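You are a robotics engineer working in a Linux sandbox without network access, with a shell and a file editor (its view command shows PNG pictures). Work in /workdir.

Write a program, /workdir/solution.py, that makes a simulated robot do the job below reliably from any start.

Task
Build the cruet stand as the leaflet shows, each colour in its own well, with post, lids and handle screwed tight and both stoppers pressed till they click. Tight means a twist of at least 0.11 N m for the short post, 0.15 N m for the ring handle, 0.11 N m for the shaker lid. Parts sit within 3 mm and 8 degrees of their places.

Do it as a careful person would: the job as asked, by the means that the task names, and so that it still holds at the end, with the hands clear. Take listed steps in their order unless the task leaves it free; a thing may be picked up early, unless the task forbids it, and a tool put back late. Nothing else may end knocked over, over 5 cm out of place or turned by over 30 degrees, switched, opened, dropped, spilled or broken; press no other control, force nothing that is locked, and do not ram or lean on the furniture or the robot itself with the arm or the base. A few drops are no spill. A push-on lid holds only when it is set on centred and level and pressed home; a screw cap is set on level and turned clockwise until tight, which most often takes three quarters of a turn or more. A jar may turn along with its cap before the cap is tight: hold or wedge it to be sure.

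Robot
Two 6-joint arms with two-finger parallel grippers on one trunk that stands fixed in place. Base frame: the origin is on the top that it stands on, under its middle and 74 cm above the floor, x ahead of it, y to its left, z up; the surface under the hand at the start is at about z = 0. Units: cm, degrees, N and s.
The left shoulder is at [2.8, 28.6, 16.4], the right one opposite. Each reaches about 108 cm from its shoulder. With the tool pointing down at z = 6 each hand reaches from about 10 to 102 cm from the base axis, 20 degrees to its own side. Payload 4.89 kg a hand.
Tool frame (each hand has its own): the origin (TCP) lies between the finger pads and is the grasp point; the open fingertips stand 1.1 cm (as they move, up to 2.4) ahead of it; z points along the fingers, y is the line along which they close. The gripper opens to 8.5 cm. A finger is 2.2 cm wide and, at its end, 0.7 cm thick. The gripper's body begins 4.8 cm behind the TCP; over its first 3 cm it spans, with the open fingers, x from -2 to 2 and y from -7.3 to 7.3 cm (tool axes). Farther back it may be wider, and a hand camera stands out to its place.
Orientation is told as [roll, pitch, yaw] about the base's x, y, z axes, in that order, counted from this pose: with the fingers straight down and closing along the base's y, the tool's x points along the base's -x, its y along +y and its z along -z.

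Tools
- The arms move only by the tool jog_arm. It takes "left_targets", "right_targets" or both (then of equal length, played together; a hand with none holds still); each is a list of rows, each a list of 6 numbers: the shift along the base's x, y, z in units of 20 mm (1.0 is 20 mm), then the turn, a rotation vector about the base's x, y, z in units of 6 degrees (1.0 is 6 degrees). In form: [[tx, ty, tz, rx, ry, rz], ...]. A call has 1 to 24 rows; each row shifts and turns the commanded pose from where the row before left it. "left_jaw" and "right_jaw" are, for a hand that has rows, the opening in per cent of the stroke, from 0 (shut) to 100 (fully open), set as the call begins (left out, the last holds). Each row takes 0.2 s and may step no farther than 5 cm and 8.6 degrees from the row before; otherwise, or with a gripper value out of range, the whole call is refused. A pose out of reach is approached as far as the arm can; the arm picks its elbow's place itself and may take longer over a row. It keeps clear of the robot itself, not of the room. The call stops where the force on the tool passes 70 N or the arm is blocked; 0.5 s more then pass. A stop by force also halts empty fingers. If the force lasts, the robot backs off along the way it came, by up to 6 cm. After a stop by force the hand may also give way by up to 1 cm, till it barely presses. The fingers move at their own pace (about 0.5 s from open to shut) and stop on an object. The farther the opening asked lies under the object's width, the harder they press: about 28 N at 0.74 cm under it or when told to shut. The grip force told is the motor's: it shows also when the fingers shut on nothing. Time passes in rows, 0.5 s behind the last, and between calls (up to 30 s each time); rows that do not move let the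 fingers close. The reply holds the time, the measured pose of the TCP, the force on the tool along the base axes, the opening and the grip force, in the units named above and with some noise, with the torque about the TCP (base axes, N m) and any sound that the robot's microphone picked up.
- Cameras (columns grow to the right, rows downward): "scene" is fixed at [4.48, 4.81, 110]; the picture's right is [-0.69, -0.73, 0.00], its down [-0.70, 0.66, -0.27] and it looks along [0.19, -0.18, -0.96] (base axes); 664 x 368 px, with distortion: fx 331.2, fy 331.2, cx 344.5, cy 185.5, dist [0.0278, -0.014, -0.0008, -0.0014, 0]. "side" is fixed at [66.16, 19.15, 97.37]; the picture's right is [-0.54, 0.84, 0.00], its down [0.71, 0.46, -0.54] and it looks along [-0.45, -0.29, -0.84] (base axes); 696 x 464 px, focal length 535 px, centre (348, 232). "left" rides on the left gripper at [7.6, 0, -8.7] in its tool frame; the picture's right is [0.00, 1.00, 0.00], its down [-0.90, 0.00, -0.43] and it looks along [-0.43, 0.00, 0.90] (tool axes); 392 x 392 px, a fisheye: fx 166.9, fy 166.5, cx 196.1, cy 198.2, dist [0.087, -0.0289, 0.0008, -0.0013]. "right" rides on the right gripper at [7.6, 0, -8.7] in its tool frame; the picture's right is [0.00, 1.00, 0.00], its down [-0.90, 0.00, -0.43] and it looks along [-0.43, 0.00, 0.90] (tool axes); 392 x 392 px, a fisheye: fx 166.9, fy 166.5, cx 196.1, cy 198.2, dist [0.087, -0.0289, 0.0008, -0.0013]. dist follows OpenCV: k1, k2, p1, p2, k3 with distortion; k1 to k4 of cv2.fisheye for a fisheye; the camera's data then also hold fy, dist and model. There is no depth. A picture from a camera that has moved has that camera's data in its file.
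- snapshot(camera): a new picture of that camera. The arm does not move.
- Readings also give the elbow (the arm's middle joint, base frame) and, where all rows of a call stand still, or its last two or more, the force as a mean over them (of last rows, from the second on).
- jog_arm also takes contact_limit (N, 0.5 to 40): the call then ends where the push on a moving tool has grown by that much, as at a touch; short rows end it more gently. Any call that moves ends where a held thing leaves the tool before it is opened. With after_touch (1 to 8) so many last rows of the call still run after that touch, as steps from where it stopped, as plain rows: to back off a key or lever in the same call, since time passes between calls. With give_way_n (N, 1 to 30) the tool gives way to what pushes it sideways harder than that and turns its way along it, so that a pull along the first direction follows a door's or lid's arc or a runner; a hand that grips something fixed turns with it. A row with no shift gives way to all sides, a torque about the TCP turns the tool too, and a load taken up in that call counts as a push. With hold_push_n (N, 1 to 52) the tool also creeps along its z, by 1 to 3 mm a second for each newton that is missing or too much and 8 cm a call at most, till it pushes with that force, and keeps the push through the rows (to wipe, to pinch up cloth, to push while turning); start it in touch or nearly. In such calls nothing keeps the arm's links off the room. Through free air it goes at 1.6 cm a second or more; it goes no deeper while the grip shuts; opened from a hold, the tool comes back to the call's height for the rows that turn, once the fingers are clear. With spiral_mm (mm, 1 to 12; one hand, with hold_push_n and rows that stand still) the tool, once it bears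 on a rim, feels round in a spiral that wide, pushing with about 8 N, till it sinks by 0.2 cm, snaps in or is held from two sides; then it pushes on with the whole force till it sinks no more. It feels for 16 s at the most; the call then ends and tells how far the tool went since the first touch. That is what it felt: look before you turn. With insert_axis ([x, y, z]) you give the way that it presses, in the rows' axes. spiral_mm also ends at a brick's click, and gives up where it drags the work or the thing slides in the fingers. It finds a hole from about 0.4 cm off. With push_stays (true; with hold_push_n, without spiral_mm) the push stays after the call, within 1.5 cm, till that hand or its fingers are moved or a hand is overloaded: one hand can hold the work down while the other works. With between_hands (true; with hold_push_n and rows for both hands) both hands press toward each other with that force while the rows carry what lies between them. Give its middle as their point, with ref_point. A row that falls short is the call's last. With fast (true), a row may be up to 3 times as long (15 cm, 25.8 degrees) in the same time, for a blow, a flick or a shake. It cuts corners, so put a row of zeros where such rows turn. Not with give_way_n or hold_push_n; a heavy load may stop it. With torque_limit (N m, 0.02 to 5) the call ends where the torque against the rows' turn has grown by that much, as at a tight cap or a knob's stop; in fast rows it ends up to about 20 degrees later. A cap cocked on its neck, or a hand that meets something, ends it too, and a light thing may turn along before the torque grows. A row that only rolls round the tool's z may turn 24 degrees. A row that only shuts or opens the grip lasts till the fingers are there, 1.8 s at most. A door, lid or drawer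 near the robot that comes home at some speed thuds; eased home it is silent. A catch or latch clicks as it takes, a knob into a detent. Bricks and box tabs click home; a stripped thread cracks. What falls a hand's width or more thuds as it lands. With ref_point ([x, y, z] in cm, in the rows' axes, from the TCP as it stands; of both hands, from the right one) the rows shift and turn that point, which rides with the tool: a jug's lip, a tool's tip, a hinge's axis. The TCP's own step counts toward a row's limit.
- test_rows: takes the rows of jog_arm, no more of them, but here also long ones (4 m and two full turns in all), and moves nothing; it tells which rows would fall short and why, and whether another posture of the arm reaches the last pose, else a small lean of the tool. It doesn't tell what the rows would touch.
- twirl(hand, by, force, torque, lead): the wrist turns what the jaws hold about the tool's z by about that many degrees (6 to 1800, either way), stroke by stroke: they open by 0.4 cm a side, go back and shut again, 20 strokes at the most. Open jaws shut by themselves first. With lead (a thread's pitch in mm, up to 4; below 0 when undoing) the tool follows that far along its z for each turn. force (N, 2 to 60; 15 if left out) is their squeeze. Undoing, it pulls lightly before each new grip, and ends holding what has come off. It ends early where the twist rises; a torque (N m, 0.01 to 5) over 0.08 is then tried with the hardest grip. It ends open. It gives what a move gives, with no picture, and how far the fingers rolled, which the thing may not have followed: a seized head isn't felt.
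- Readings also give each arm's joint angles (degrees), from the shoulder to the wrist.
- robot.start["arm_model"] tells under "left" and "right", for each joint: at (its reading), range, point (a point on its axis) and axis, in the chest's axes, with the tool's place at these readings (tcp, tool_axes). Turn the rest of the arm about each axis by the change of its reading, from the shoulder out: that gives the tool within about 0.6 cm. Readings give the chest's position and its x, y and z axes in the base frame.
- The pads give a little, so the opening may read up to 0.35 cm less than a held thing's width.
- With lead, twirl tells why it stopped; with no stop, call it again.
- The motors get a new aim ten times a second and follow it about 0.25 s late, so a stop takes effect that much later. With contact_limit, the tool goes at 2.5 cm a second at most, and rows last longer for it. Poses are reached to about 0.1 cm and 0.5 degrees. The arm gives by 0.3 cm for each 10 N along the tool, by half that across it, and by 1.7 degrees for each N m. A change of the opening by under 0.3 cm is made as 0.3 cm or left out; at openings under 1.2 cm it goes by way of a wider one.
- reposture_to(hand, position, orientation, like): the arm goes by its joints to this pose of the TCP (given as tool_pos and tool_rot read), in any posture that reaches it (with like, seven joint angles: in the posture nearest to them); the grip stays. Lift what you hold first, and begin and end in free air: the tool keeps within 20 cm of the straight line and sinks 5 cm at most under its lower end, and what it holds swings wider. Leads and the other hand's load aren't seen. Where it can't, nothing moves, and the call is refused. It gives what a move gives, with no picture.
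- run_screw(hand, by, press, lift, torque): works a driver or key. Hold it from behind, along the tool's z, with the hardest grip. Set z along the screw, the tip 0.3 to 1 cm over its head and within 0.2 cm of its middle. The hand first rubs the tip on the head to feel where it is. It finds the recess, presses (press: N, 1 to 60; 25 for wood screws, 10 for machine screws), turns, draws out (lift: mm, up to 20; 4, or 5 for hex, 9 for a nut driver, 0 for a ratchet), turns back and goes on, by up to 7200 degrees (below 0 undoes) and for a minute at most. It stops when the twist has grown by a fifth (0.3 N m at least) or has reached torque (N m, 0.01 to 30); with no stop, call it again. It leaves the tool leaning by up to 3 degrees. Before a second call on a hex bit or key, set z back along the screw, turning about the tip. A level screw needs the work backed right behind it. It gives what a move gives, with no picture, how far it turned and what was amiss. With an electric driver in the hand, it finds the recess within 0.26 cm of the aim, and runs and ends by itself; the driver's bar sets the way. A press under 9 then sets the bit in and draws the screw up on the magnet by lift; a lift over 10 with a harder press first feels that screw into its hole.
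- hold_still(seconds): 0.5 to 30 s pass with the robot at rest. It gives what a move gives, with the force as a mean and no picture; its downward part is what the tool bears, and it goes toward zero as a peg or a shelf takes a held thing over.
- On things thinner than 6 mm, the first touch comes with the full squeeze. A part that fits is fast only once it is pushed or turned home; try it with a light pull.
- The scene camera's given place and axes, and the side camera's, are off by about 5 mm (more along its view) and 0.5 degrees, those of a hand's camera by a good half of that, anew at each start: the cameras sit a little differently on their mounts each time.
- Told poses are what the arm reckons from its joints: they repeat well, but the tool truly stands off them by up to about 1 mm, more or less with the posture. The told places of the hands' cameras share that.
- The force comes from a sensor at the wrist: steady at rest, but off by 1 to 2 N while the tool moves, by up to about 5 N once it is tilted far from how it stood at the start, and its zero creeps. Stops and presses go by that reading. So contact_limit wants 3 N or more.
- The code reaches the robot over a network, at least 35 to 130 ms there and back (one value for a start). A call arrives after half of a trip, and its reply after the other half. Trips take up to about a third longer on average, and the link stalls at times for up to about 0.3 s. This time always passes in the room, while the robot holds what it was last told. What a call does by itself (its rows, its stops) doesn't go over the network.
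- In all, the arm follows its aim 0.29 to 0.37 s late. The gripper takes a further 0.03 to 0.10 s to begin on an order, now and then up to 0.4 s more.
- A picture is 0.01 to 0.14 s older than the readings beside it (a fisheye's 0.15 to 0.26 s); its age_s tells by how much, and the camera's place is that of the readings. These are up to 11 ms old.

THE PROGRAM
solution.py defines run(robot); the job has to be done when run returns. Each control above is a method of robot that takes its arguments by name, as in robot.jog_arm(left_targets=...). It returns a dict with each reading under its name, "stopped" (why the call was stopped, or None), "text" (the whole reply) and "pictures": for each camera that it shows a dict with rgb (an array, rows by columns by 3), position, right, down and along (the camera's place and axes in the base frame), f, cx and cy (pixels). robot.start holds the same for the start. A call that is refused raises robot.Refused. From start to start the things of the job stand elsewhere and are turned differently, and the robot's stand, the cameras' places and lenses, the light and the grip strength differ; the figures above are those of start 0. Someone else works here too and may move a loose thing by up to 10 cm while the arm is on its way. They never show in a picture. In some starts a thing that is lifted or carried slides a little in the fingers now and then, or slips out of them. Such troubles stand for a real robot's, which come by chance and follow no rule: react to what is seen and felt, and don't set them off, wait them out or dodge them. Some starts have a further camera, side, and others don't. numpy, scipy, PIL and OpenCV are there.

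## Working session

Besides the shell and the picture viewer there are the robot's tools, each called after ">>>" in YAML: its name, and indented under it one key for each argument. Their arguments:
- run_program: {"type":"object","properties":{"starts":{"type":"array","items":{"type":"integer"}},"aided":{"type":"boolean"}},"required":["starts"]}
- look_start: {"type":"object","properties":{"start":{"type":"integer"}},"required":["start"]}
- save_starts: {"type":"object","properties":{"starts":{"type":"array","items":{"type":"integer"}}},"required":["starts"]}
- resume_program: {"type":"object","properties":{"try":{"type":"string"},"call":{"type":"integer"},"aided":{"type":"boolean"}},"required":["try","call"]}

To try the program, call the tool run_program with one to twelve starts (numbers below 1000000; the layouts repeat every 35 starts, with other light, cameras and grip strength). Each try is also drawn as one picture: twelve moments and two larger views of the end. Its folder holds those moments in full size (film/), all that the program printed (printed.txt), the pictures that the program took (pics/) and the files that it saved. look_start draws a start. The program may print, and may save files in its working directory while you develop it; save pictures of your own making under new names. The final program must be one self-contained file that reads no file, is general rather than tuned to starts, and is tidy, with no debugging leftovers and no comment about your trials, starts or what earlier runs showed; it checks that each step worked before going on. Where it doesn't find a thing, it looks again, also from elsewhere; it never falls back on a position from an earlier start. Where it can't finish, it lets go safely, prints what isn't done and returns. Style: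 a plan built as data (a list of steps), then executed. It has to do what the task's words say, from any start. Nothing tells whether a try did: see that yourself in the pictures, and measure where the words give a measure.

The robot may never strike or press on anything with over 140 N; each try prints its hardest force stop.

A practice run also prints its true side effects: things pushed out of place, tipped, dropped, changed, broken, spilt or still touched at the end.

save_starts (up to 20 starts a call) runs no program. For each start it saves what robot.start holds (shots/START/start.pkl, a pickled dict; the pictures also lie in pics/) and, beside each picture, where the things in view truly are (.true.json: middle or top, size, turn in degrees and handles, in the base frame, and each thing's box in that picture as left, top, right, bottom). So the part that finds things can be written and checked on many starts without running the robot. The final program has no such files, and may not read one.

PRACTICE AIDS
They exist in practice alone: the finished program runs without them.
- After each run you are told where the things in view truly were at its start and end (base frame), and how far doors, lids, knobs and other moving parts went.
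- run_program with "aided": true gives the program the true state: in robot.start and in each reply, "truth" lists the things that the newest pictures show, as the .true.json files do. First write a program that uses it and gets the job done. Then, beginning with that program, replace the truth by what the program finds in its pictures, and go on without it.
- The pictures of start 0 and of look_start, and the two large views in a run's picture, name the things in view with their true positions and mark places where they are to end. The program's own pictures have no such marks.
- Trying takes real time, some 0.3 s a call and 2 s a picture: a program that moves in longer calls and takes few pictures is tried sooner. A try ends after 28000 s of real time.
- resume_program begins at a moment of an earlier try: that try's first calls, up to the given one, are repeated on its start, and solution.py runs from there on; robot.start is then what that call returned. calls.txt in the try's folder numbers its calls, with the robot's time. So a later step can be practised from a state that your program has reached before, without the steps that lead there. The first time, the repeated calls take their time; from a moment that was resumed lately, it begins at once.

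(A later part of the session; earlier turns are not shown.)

```bash
cd /workdir/runs/034_start0 && grep -E "feel_in|screw_lid|press_on|screw|AIMOFF|# stand|inhand" trace.txt | grep -v "reach\|carry\|take_from\|put_down" | cut -c1-175 | sed 's/<screw_lid//' | head -62
```

```text
# STEP 7 screw a lid onto the pepper shaker
# inhand lid 1 err[-0.03 -0.07 -0.09] tilt1 dyaw-78
# inhand lid 1 err[ 0.    0.02 -0.07] tilt0 dyaw-78
# stand foot err[-0.1   0.06  0.  ] tilt0 dyaw-0 plate err[-0.1   0.06 -0.  ] tilt0 dyaw-0
614 714 go<descend<feel_in r [28.47, -11.01, 11.87] [0.0, 0.2, 106.9] w3.28 F[0.0, 0.3, -0.2] T[-0.05, -0.01, 0.02] 
616 715 go<settle<feel_in r [28.49, -11.02, 11.04] [0.1, 0.2, 106.9] w3.28 F[-0.2, 0.9, -0.2] T[-0.14, -0.04, 0.03] 
618 717 go<shift<touch<feel_in r [28.49, -11.0, 10.23] [0.1, 0.2, 106.9] w3.28 F[-0.7, 0.3, 0.5] T[-0.08, -0.11, 0.04] ['stopped in row 6 (right hand): the force on 
620 718 go<shift<screw r [28.5, -11.0, 10.22] [0.1, 0.2, 107.0] w3.28 F[-1.0, 0.3, 3.0] T[-0.13, -0.07, 0.04] 
621 720 roll r [28.49, -11.05, 10.13] [0.4, 0.0, -12.8] w3.28 F[0.5, 1.2, 2.2] T[-0.04, -0.08, 0.03] 
622 721 go<shift<screw r [28.49, -11.05, 10.13] [0.3, 0.0, -12.9] w3.28 F[0.4, 0.7, -0.2] T[-0.05, -0.03, 0.01] 
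623 722 grip<screw r [28.49, -11.05, 10.13] [0.3, 0.0, -12.9] w4.28 F[-0.1, 0.6, -0.3] T[-0.1, -0.02, 0.03] 
624 724 roll<screw r [28.47, -11.06, 10.11] [0.2, 0.2, 107.1] w4.28 F[-0.6, 0.9, 0.0] T[-0.13, -0.11, 0.02] 
625 725 go<screw r [28.47, -11.06, 10.11] [0.2, 0.2, 107.1] w4.28 F[-0.7, 0.9, -0.1] T[-0.14, -0.13, 0.02] 
626 726 grip<screw r [28.48, -11.06, 10.12] [0.2, 0.2, 107.1] w3.25 F[-0.4, 0.7, -0.3] T[-0.09, -0.07, 0.02] 
627 727 go<shift<screw r [28.48, -11.06, 10.12] [0.2, 0.2, 107.1] w3.25 F[-0.6, 0.4, 2.6] T[-0.11, -0.02, 0.03] 
628 730 roll r [28.49, -11.01, 10.0] [0.1, 0.4, -12.9] w3.25 F[-0.9, -0.4, 2.9] T[-0.1, -0.03, 0.04] 
629 731 go<shift<screw r [28.49, -11.01, 10.01] [0.1, 0.4, -12.8] w3.25 F[-0.6, 0.1, 0.2] T[-0.09, -0.09, 0.02] 
630 732 grip<screw r [28.49, -11.01, 10.0] [0.1, 0.4, -12.8] w4.28 F[-0.5, 0.3, -0.1] T[-0.04, -0.08, 0.02] 
631 734 roll<screw r [28.47, -11.02, 9.98] [0.4, 0.3, 107.2] w4.28 F[0.2, 0.3, 0.3] T[-0.06, 0.02, 0.02] 
632 735 go<screw r [28.47, -11.02, 9.98] [0.3, 0.3, 107.0] w4.28 F[0.2, 0.3, 0.2] T[-0.07, 0.02, 0.02] 
633 736 grip<screw r [28.47, -11.02, 9.99] [0.3, 0.3, 107.0] w3.28 F[0.2, 0.5, 0.5] T[-0.08, 0.04, 0.02] 
634 737 go<shift<screw r [28.48, -11.02, 9.99] [0.4, 0.3, 107.0] w3.28 F[0.0, 0.2, 3.0] T[-0.08, 0.08, 0.01] 
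635 740 roll r [28.5, -11.04, 9.93] [0.1, 0.2, -13.0] w3.28 F[-1.0, -0.4, 3.3] T[-0.09, -0.07, 0.04] 
636 740 go<shift<screw r [28.5, -11.05, 9.94] [0.1, 0.2, -12.8] w3.28 F[-0.6, 0.0, 0.8] T[-0.06, -0.13, 0.01] 
637 742 grip<screw r [28.5, -11.05, 9.93] [0.1, 0.2, -12.8] w4.28 F[-0.6, 0.2, 0.5] T[-0.03, -0.12, 0.02] 
638 743 roll<screw r [28.5, -11.05, 9.91] [0.4, 0.1, 107.4] w4.28 F[0.2, 0.9, -0.3] T[-0.13, 0.01, 0.01] 
639 744 go<screw r [28.5, -11.05, 9.91] [0.4, 0.1, 107.2] w4.28 F[0.2, 0.5, 0.1] T[-0.07, 0.0, 0.01] 
640 745 grip<screw r [28.5, -11.05, 9.93] [0.3, 0.1, 107.2] w3.28 F[0.1, 0.6, 0.6] T[-0.1, -0.05, 0.02] 
641 746 go<shift<screw r [28.5, -11.04, 9.93] [0.3, 0.1, 107.2] w3.28 F[-0.4, 0.4, 3.0] T[-0.11, -0.04, 0.01] 
642 749 roll r [28.48, -11.05, 9.81] [0.0, 0.1, -12.8] w3.28 F[-0.5, 0.1, 2.7] T[-0.1, 0.02, 0.03] 
643 750 go<shift<screw r [28.48, -11.04, 9.82] [0.0, 0.1, -12.8] w3.28 F[-0.2, 0.3, 0.3] T[-0.07, 0.0, 0.02] 
644 751 grip<screw r [28.48, -11.04, 9.81] [0.0, 0.1, -12.8] w4.28 F[-0.1, 0.3, -0.1] T[-0.04, -0.02, 0.03] 
645 753 roll<screw r [28.49, -11.03, 9.81] [0.2, 0.0, 107.4] w4.28 F[-0.6, 0.4, 0.5] T[-0.07, -0.11, 0.02] 
646 754 go<screw r [28.49, -11.03, 9.81] [0.2, 0.0, 107.2] w4.28 F[-0.4, 0.4, 0.4] T[-0.07, -0.08, 0.03] 
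647 755 grip<screw r [28.49, -11.03, 9.83] [0.2, 0.0, 107.2] w3.25 F[-0.8, 0.0, 0.8] T[-0.05, -0.09, 0.03] 
648 756 go<shift<screw r [28.49, -11.03, 9.82] [0.2, 0.0, 107.2] w3.25 F[-1.0, -0.2, 3.3] T[-0.07, -0.05, 0.03] 
649 758 roll r [28.49, -11.04, 9.77] [0.2, 0.0, -12.9] w3.25 F[0.3, -0.6, 5.8] T[0.02, 0.03, 0.06] 
650 759 go<shift<screw r [28.49, -11.04, 9.77] [0.2, 0.0, -12.9] w3.25 F[0.4, 0.0, 0.6] T[0.02, -0.01, 0.01] 
651 760 grip r [28.49, -11.04, 9.77] [0.2, 0.0, -12.8] w4.28 F[0.0, -0.2, -0.3] T[0.03, -0.02, 0.02] 
652 765 go r [28.46, -11.05, 12.79] [0.0, 0.2, 107.1] w4.28 F[-0.8, 0.5, -0.7] T[-0.08, -0.15, 0.01] 
653 766 go<press_on r [28.47, -11.05, 12.47] [0.0, 0.2, 107.0] w4.28 F[-0.8, 0.5, -0.1] T[-0.07, -0.13, 0.0] 
654 767 grip<press_on r [28.47, -11.06, 12.47] [0.0, 0.2, 107.0] w1.36 F[-0.8, 0.4, 0.2] T[-0.08, -0.13, 0.01] 
655 769 go<shift<touch<press_on r [28.5, -11.02, 11.3] [0.1, 0.2, 107.0] w1.36 F[-0.5, 0.1, 0.8] T[-0.02, -0.09, 0.01] ['stopped in row 9 (right hand): the force on 
656 770 go<shift<press_on r [28.53, -11.0, 11.29] [0.1, 0.2, 107.0] w1.36 F[-1.8, -0.6, 8.1] T[-0.08, -0.03, 0.03] 
657 772 go<shift<press_on r [28.53, -11.0, 11.28] [0.0, 0.2, 107.0] w1.36 F[-1.4, -1.2, 16.3] T[-0.06, 0.02, 0.01] 
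658 773 go<shift<press_on r [28.54, -10.97, 11.3] [-0.1, 0.2, 107.0] w1.4 F[-1.5, -2.6, 24.2] T[-0.09, 0.06, 0.02] 
659 774 go<shift<press_on r [28.63, -10.98, 11.27] [0.0, 0.2, 107.0] w1.44 F[-3.6, -2.4, 29.4] T[-0.12, 0.11, 0.04] 
660 775 go<shift<press_on r [28.64, -10.98, 11.25] [-0.1, 0.2, 107.0] w1.48 F[-3.6, -2.4, 37.0] T[-0.14, 0.09, 0.04] 
661 777 go<shift<press_on r [28.61, -10.97, 11.25] [0.3, 0.0, 107.1] w1.36 F[-4.2, -4.4, 44.3] T[-0.37, 0.33, 0.02] 
662 778 roll r [28.62, -10.94, 11.24] [0.5, 0.1, 101.6] w1.36 F[-3.8, -4.7, 45.6] T[-0.27, 0.4, 0.07] 
663 779 roll r [28.61, -10.96, 11.24] [0.2, 0.0, 95.5] w1.32 F[-5.6, -3.8, 45.7] T[-0.3, 0.44, 0.1] 
664 780 roll r [28.63, -10.94, 11.24] [0.4, 0.1, 89.6] w1.36 F[-4.8, -3.7, 45.2] T[-0.25, 0.39, 0.18] 
665 781 roll r [28.61, -10.91, 11.25] [0.2, 0.1, 83.6] w1.36 F[-4.8, -5.8, 45.2] T[-0.26, 0.31, 0.17] 
666 782 roll r [28.6, -10.97, 11.24] [0.3, -0.2, 77.8] w1.36 F[-4.2, -3.9, 45.1] T[-0.17, 0.36, 0.14] 
667 783 roll r [28.62, -10.96, 11.24] [0.5, -0.1, 71.6] w1.36 F[-5.4, -4.2, 45.2] T[-0.17, 0.24, 0.13] 
668 784 roll r [28.64, -10.92, 11.24] [0.3, 0.2, 65.6] w1.32 F[-5.9, -5.3, 45.4] T[-0.21, 0.3, 0.2] 
669 785 go<shift r [28.46, -11.05, 12.35] [0.3, 0.3, 65.1] w1.48 F[-0.4, 0.3, -0.2] T[-0.04, -0.07, 0.01] ['stopped in row 5 (right hand): the held thing left the to
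```

```bash
cd /workdir && wc -l src/*.py dev/*.py
```

```text
     9 src/00_head.py
   147 src/10_geometry.py
   110 src/20_robot.py
   111 src/30_parts.py
   240 src/40_vision.py
    82 src/45_edges.py
   222 src/50_arm.py
    85 src/60_cell.py
   221 src/70_eyes.py
   198 src/80_skills.py
   224 src/85_fitting.py
    52 src/90_plan.py
    48 dev/aid.py
    19 dev/an_probe.py
    22 dev/base0.py
    27 dev/cam.py
     3 dev/ed.py
    73 dev/exp0.py
    85 dev/harness.py
    16 dev/mont.py
    36 dev/overlay.py
     6 dev/pics.py
    25 dev/plot_layouts.py
     6 dev/show_data.py
    31 dev/stats0.py
     7 dev/truth.py
    21 dev/tv.py
    34 dev/tv2.py
    15 dev/tv3.py
    13 dev/tv4.py
    25 dev/tv5.py
    40 dev/tv6.py
    12 dev/tv7.py
     6 dev/vdata.py
    22 dev/x1.py
    12 dev/x2.py
    20 dev/x3.py
    12 dev/x4.py
    11 dev/x5.py
    30 dev/x_collect.py
    29 dev/x_probe.py
  2407 total
```

```bash
cd /workdir && cat src/00_head.py src/10_geometry.py src/20_robot.py src/30_parts.py
```

```text
"""Builds the cruet stand: finds the parts with the hand cameras, then works through PLAN."""

import itertools
from dataclasses import dataclass

import cv2
import numpy as np
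from scipy import ndimage, optimize
from scipy.spatial.transform import Rotation
# ----------------------------------------------------------------------------- geometry

UP = np.array([0.0, 0.0, 1.0])
DOWN = np.diag([-1.0, 1.0, -1.0])


def heading(deg):
    """Level unit vector(s) at an angle from the base's x."""
    a = np.radians(deg)
    return np.stack([np.cos(a), np.sin(a), np.zeros_like(a)], -1)


def bearing(v):
    return float(np.degrees(np.arctan2(v[1], v[0])))


def wrap(deg, period=360.0):
    return (deg + period / 2) % period - period / 2


def turn(axis, deg):
    return Rotation.from_rotvec(np.asarray(axis, float) * deg, degrees=True).as_matrix()


def tool_axes(yaw, tilt=0.0):
    """Tool axes with the wrist leaning by `tilt` toward `yaw`; the camera is on the far side."""
    return turn(UP, yaw) @ turn([0, 1, 0], tilt) @ DOWN


def at_height(p, z):
    return np.array([p[0], p[1], z], float)


def ramp(x, low, high):
    return np.clip((x - low) / (high - low), 0, 1)


def unit(v):
    return v / np.linalg.norm(v, axis=-1, keepdims=True)


class Pose:
    """A place and three axes (the columns of R)."""

    def __init__(self, p, R=None):
        self.p = np.array(p, float)
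        self.R = np.eye(3) if R is None else np.array(R, float)

    def __matmul__(self, other):
        return Pose(self.p + self.R @ other.p, self.R @ other.R)

    def __call__(self, points):
        return np.asarray(points, float) @ self.R.T + self.p

    def inverse(self):
        return Pose(-self.R.T @ self.p, self.R.T)

    def shifted(self, d):
        return Pose(self.p + d, self.R)

    def turned(self, axis, deg, about=None):
        T, c = turn(axis, deg), self.p if about is None else about
        return Pose(c + T @ (self.p - c), T @ self.R)

    def step_to(self, other):
        """Shift (cm) and rotation vector (degrees) that lead to the other pose."""
        return other.p - self.p, Rotation.from_matrix(other.R @ self.R.T).as_rotvec(degrees=True)

    def distance(self, other):
        """A measure in cm in which six degrees count as one."""
        return np.linalg.norm(self.p - other.p) + 6.75 * np.linalg.norm(self.R - other.R)

    def line_to(self, other, cm, deg):
        d, w = self.step_to(other)
        n = max(1, int(np.ceil(max(np.linalg.norm(d) / cm, np.linalg.norm(w) / deg))))
        return [Pose(self.p + d * k / n, turn(w, k / n) @ self.R) for k in range(1, n + 1)]

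    @property
    def yaw(self):
        return bearing(self.R[:, 0])


class Solid:
    """A box (three half sizes) or a cylinder along z (radius, half length)."""

    def __init__(self, pose, half, colour='grey'):
        self.pose, self.half, self.colour = pose, np.array(half, float), colour

    def moved(self, pose):
        return Solid(pose @ self.pose, self.half, self.colour)

    @property
    def area(self):
        """Of its largest outline."""
        return 4 * np.prod(np.sort(self.half)[-2:])

    def skin(self, margin):
        """Points on the edges of the solid, grown by a margin."""
        half = self.half + margin
        if len(half) == 2:
            points = heading(np.arange(0.0, 360, 22.5))[:, None] * half[0] + np.linspace(-UP, UP, 2 + int(half[1] / 4)) * half[1]
        else:
            points = np.array(list(itertools.product((-1, -0.5, 0, 0.5, 1), repeat=3))) * half
        return self.pose(points.reshape(-1, 3))

    def distance(self, points):
        q = np.abs((points - self.pose.p) @ self.pose.R)
        if len(self.half) == 2:
            q = np.stack([np.hypot(q[..., 0], q[..., 1]), q[..., 2]], -1)
        q = q - self.half
        return np.linalg.norm(np.maximum(q, 0), axis=-1) + np.minimum(q.max(-1), 0)


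def rod(a, b, radius, colour='grey'):
    a, b = np.array(a, float), np.array(b, float)
    z = unit(b - a)
    x = unit(np.cross([0.6, 0.8, 0.01], z))
    return Solid(Pose((a + b) / 2, np.stack([x, np.cross(z, x), z], 1)), [radius, np.linalg.norm(b - a) / 2], colour)


def box(x, y, z, colour='grey'):
    spans = np.array([x, y, z], float)
    return Solid(Pose(spans.mean(1)), np.ptp(spans, axis=1) / 2, colour)


def beads(a, b, radius, n):
    """n balls (x, y, z, radius) from a to b; a and b may be arrays of points."""
    t = np.linspace(0, 1, n)[:, None]
    p = np.asarray(a, float)[..., None, :] * (1 - t) + np.asarray(b, float)[..., None, :] * t
    return np.concatenate([p, np.full(p.shape[:-1] + (1,), radius)], -1)


def carried(balls, p, R):
    """Balls given in a frame, as they stand for each of many poses of that frame."""
    centres = np.einsum('nij,kj->nki', R, balls[:, :3]) + p[:, None]
    return np.concatenate([centres, np.broadcast_to(balls[:, 3:], centres.shape[:2] + (1,))], -1)


def clearance(balls, solids):
    """The least gap between the balls (poses x balls x 4) and the solids, for each pose."""
    gap = np.full(len(balls), 10.0)
    centres, radii = balls[..., :3], balls[..., 3]
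    low, high = centres.min((0, 1)), centres.max((0, 1))
    for solid in solids:
        if np.linalg.norm(solid.pose.p - np.clip(solid.pose.p, low, high)) < np.linalg.norm(solid.half) + radii.max() + 5:
            gap = np.minimum(gap, (solid.distance(centres) - radii).min(1))
    return gap
# ----------------------------------------------------------------------------- the robot's shape

STROKE = 8.53
CAMERA = np.array([7.6, 0.0, -8.7])
TRUNK = [rod([0, 0, 0], [0, 0, 10], 5.4), box([-11, 7.5], [-3.2, 3.2], [8, 13]), rod([0, 0, 11], [-20, 0, 100], 2.8)]


def fingertip(opening):
    """How far the fingertips stand ahead of the TCP."""
    return float(np.interp(opening, [0, 1.72, 3.44, 5.12, 6.84, STROKE], [2.39, 2.43, 2.34, 2.05, 1.67, 1.07]))


def finger_balls(opening):
    tip, pad, balls = fingertip(opening), opening / 2, []
    for s in (-1, 1):
        for x in (-0.78, 0, 0.78):
            balls.append(beads([x, s * (pad + 0.37), tip - 0.35], [x, s * (pad + 0.45), tip - 1.6], 0.38, 3))
        for x in (-0.6, 0.6):
            balls.append(beads([x, s * (pad + 0.6), tip - 2.3], [x, s * (pad + 0.8), tip - 3.4], 0.6, 2))
        balls.append(beads([0, s * (pad + 0.7), tip - 1.1], [0, s * (pad + 1.0), tip - 3.2], 0.6, 3))
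    return np.concatenate(balls)


def palm_balls(opening):
    """The fingers' links, the gripper's body and the camera."""
    tip, pad, balls = fingertip(opening), opening / 2, []
    knuckle = np.interp(opening, [0, STROKE / 2, STROKE], [-6.3, -7.3, -8.7])
    for s in (-1, 1):
        joint = [0, s * (pad + 2.5), tip - 5.1]
        balls.append(beads([0, s * (pad + 1.5), tip - 4.5], joint, 1.1, 2))
        balls.append(beads(joint, [0, s * 5.9, knuckle], 1.15, 4)[1:])
        for x in (-1.2, 1.2):
            balls.append(beads([x, s * (pad + 0.8), tip - 4.3], [x, s * 1.3, -7.0], 0.85, 4))
    balls.append(beads([0, 0, -8.8], [0, 0, -14.0], 4.2, 3))
    balls.append(beads([4.0, 0, -13.0], [6.5, 0, -11.5], 1.6, 2))
    balls.append(beads([8.0, -0.8, -9.9], [8.0, 0.8, -9.9], 2.4, 2))
    return np.concatenate(balls)


class Kinematics:
    """One arm with the elbow up. The left arm is worked out as the mirror image of a right one."""

    def __init__(self, model, chest):
        point, axis = np.array(model['point']), np.array(model['axis'])
        self.mirror = np.array([1.0, -np.sign(point[0, 1]), 1.0])
        self.base = point[0] + chest

        def across(i, j):
            return np.linalg.norm(np.cross(point[j] - point[i], axis[1]))

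        self.upper, self.fore = across(1, 3), across(3, 4)
        self.side = abs((point[5] - point[0]) @ axis[1])
        self.link = abs((point[6] - point[5]) @ axis[5])
        self.length = abs((np.array(model['tcp']) - point[5]) @ axis[6])
        self.low, self.high = np.delete(np.array(model['range']), 2, axis=0).T

    @staticmethod
    def _plane(psi):
        zero = np.zeros_like(psi)
        return np.stack([np.cos(psi), np.sin(psi), zero], -1), np.stack([-np.sin(psi), np.cos(psi), zero], -1)

    def joints(self, p, R):
        """Joint angles (degrees) for many poses; NaN where a pose is out of reach."""
        x, z = R[:, :, 0] * self.mirror, R[:, :, 2] * self.mirror
        wrist = (p - self.base) * self.mirror - self.length * z
        with np.errstate(invalid='ignore'):
            psi = np.arctan2(wrist[:, 1], wrist[:, 0]) - np.arcsin(self.side / np.hypot(wrist[:, 0], wrist[:, 1]))
            out, lateral = self._plane(psi)
            slope = np.arctan2((z * out).sum(1), z[:, 2]) % (2 * np.pi) - np.pi / 2
            r = (wrist * out).sum(1) - self.link * np.sin(slope)
            h = wrist[:, 2] - self.link * np.cos(slope)
            elbow = np.arccos((r * r + h * h - self.upper ** 2 - self.fore ** 2) / (2 * self.upper * self.fore))
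        lift = np.arctan2(r, h) - np.arctan2(self.fore * np.sin(elbow), self.upper + self.fore * np.cos(elbow))
        back = -(np.sin(slope)[:, None] * out + np.cos(slope)[:, None] * UP)
        roll = np.arctan2((np.cross(back, x) * z).sum(1), (back * x).sum(1))
        swing = np.arccos(np.clip((z * lateral).sum(1), -1, 1))
        return np.degrees(np.stack([psi, lift, elbow, lift + elbow + np.pi / 2 - slope, swing, roll], 1))

    def chain(self, q):
        """Tool places, tool axes and the links' balls for many sets of joint angles."""
        psi, lift, elbow, bend, swing, roll = np.radians(q).T
        out, lateral = self._plane(psi)

        def along(angle):
            return np.sin(angle)[:, None] * out + np.cos(angle)[:, None] * UP

        slope = lift + elbow + np.pi / 2 - bend
        d = along(slope)
        z = np.cos(swing)[:, None] * lateral + np.sin(swing)[:, None] * along(slope + np.pi / 2)
        x = -np.cos(roll)[:, None] * d - np.sin(roll)[:, None] * np.cross(z, d)
        e = self.upper * along(lift)
        w1 = e + self.fore * along(lift + elbow)
        w2 = w1 + self.side * lateral
        w3 = w2 + self.link * d
        balls = np.concatenate([
            beads(5 * lateral, 15.5 * lateral, 6.1, 4),
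            beads(13.8 * lateral + 0.15 * e, 13.8 * lateral + 0.85 * e, 5.4, 7),
            beads(e + 15 * lateral, e, 6.4, 4),
            beads(e + 0.15 * (w1 - e), w1, 4.6, 8),
            beads(w1 - 2 * lateral, w2, 4.4, 5),
            beads(w2 - 2.5 * d, w3, 4.4, 4),
            beads(w3 - 2.5 * z, w3 + 8 * z, 4.4, 4)], 1)
        balls[..., :3] = balls[..., :3] * self.mirror + self.base
        x, z = x * self.mirror, z * self.mirror
        return w3 * self.mirror + self.base + self.length * z, np.stack([x, np.cross(z, x), z], 2), balls

    def slack(self, q):
        """Degrees left to the nearest end of a joint's range, or to the wrist's dead point."""
        room = np.minimum(q - self.low, self.high - q).min(1)
        return np.nan_to_num(np.minimum(room, np.minimum(q[:, 4], 180 - q[:, 4]) - 15), nan=-99.0)
# ----------------------------------------------------------------------------- the parts

def drum(radius, low, high, colour='grey'):
    return Solid(Pose([0, 0, (low + high) / 2]), [radius, (high - low) / 2], colour)


def slab(length, width, low, high, colour='grey'):
    return box([-length / 2, length / 2], [-width / 2, width / 2], [low, high], colour)


@dataclass
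class Kind:
    """A part's shape in its own frame: z up as it is fitted, the origin under its middle."""
    solids: list
    width: float = 0.0      # between the pads, gripped from above
    tips: float = 0.0       # where the fingertips are then
    top: float = 0.0        # the upper end of what the pads may take in a slanted grip
    rolls: bool = False     # it is round and may lie on its side
    holes: tuple = ()
    look: tuple = ()        # what is compared with the pictures, if not the solids

    @property
    def height(self):
        return max(s.skin(0)[:, 2].max() for s in self.solids)

    @property
    def axis_height(self):
        """Of the part lying on its side."""
        return max(self.width / 2, 0.5)

    def top_grip(self, yaw):
        return Pose(UP * (self.tips + fingertip(self.width)), tool_axes(yaw))

    def slanted_grip(self, yaw, slant, depth, flip):
        """The tool leans toward `yaw` by `slant`; a corner of the pads passes the axis by `depth`."""
        R = tool_axes(yaw + 180, -slant) if flip else tool_axes(yaw, slant)
        sin, cos = np.sin(np.radians(slant)), np.cos(np.radians(slant))
        z = max(self.top - depth * cos / sin, 0.3 + 2.2 * sin)
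        tip = UP * (z - 1.1 * sin) - heading(yaw) * (depth - 1.1 * cos)
        return Pose(tip - R[:, 2] * fingertip(self.width), R)


def shaker(colour):
    return Kind([drum(1.7, 0, 6.0, colour), drum(1.3, 6.0, 7.0, colour)], 3.4, 4.5, 5.4, True)


def cruet(colour):
    return Kind([drum(2.5, 0, 7.6, colour), drum(1.9, 7.6, 9.0, colour), drum(1.25, 9.0, 11.8, colour)],
                5.0, 5.6, 6.8, True)


# Where the leaflet puts each vessel, in the frame of the foot: x, y and the radius of the plate's hole.
WELLS = {'cup': (0.0, 4.1, 1.48), 'pepper': (3.18, -3.58, 1.78), 'salt': (-3.18, -3.58, 1.78),
         'vinegar': (5.28, 2.2, 2.58), 'oil': (-5.28, 2.2, 2.58)}
FOOT_TOP, WELL_FLOOR, PLATE_SEAT, PLATE_TOP, STUD_TOP = 2.0, 1.2, 4.6, 4.9, 7.4
LENGTH, WIDTH, CORNER = 17.6, 12.4, 1.0
RING_HEIGHT, RING_RADIUS = 12.0, 1.9
RING = [[RING_RADIUS * np.sin(a), 0, RING_HEIGHT + RING_RADIUS * np.cos(a)] for a in np.linspace(0, 2 * np.pi, 11)]

LEAFLET = Kind([Solid(Pose([7.7, 0, 12.9], turn([0, 1, 0], 30)), [0.6, 22.0, 15.6]),
                box([4, 21], [-22, 22], [0, 6]), box([12, 21], [-22, 22], [0, 20])],
               look=(box([0, 5], [-21, 21], [0, 0.1], 'white'), box([-2.5, 0], [-24, 24], [0, 0.1], 'mat'),
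                     box([0, 3], [21.5, 24], [0, 0.1], 'mat'), box([0, 3], [-24, -21.5], [0, 0.1], 'mat')))
FOOT = Kind([slab(LENGTH, WIDTH, 0, FOOT_TOP, 'wood'), drum(0.3, FOOT_TOP, 3.2)])
BLOCK = Kind([slab(16.0, 5.6, 0, 2.4, 'wood')])
PLATE = Kind([slab(LENGTH, WIDTH, 0, 0.3), drum(1.0, 0.3, 1.8)], 2.0, 0.55, 1.8, holes=tuple(WELLS.values()))
POST = Kind([drum(0.9, 0, 2.6), drum(0.3, 2.6, 5.4)], 1.75, 0.6, 2.55, True)
CUP = Kind([drum(1.4, 0, 6.2, 'blue')], 2.8, 4.4, 5.2, True)
LID = Kind([drum(1.64, 0, 1.7)], 3.28, 0.3, 1.3)
STOPPER = Kind([drum(0.68, 0, 1.3, 'wood'), drum(1.25, 1.3, 3.3, 'white')], 2.5, 1.55, 3.2, True)
HANDLE = Kind([drum(0.65, 0, 2.2), drum(0.32, 2.2, RING_HEIGHT - RING_RADIUS)]
              + [rod(a, b, 0.34) for a, b in zip(RING, RING[1:])], 0.68, 10.1, 7.0, True)

# Large things come first: they are looked for in this order.
KINDS = {'leaflet': LEAFLET, 'foot': FOOT, 'block': BLOCK, 'plate': PLATE, 'vinegar': cruet('red'),
         'oil': cruet('yellow'), 'cup': CUP, 'pepper': shaker('black'), 'salt': shaker('white'), 'handle': HANDLE,
         'lid 1': LID, 'lid 2': LID, 'stopper 1': STOPPER, 'stopper 2': STOPPER, 'post': POST}


def on_side(place, yaw):
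    """The pose of a part that lies with its top toward `yaw`, its own y pointing up."""
    z = heading(yaw)
    return Pose(place, np.stack([np.cross(UP, z), UP, z], 1))


class Thing:
    def __init__(self, name):
        self.name, self.kind = name, KINDS[name]
        self.pose = None        # in the base frame; None while it is unknown or in a hand
        self.last = None        # where it was when it went missing
        self.fitted = False     # it is part of the stand

    @property
    def upright(self):
        return self.pose.R[2, 2] > 0.7

    def solids(self):
        return [] if self.pose is None else [s.moved(self.pose) for s in self.kind.solids]

    def balls(self):
        """Balls that cover the part, in its own frame."""
        balls = []
        for s in self.kind.solids:
            if len(s.half) == 2:
                r, h = s.half
                reach = max(h - r / 2, 0)
                balls.append(beads(s.pose(-UP * reach), s.pose(UP * reach), r * 1.1, 1 + int(2 * reach / max(r, 1))))
            else:
                for y in (-1, 0, 1):
                    balls.append(beads(s.pose(s.half * [-1, y, 0]), s.pose(s.half * [1, y, 0]), 1.0, 7))
        return np.concatenate(balls)
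```

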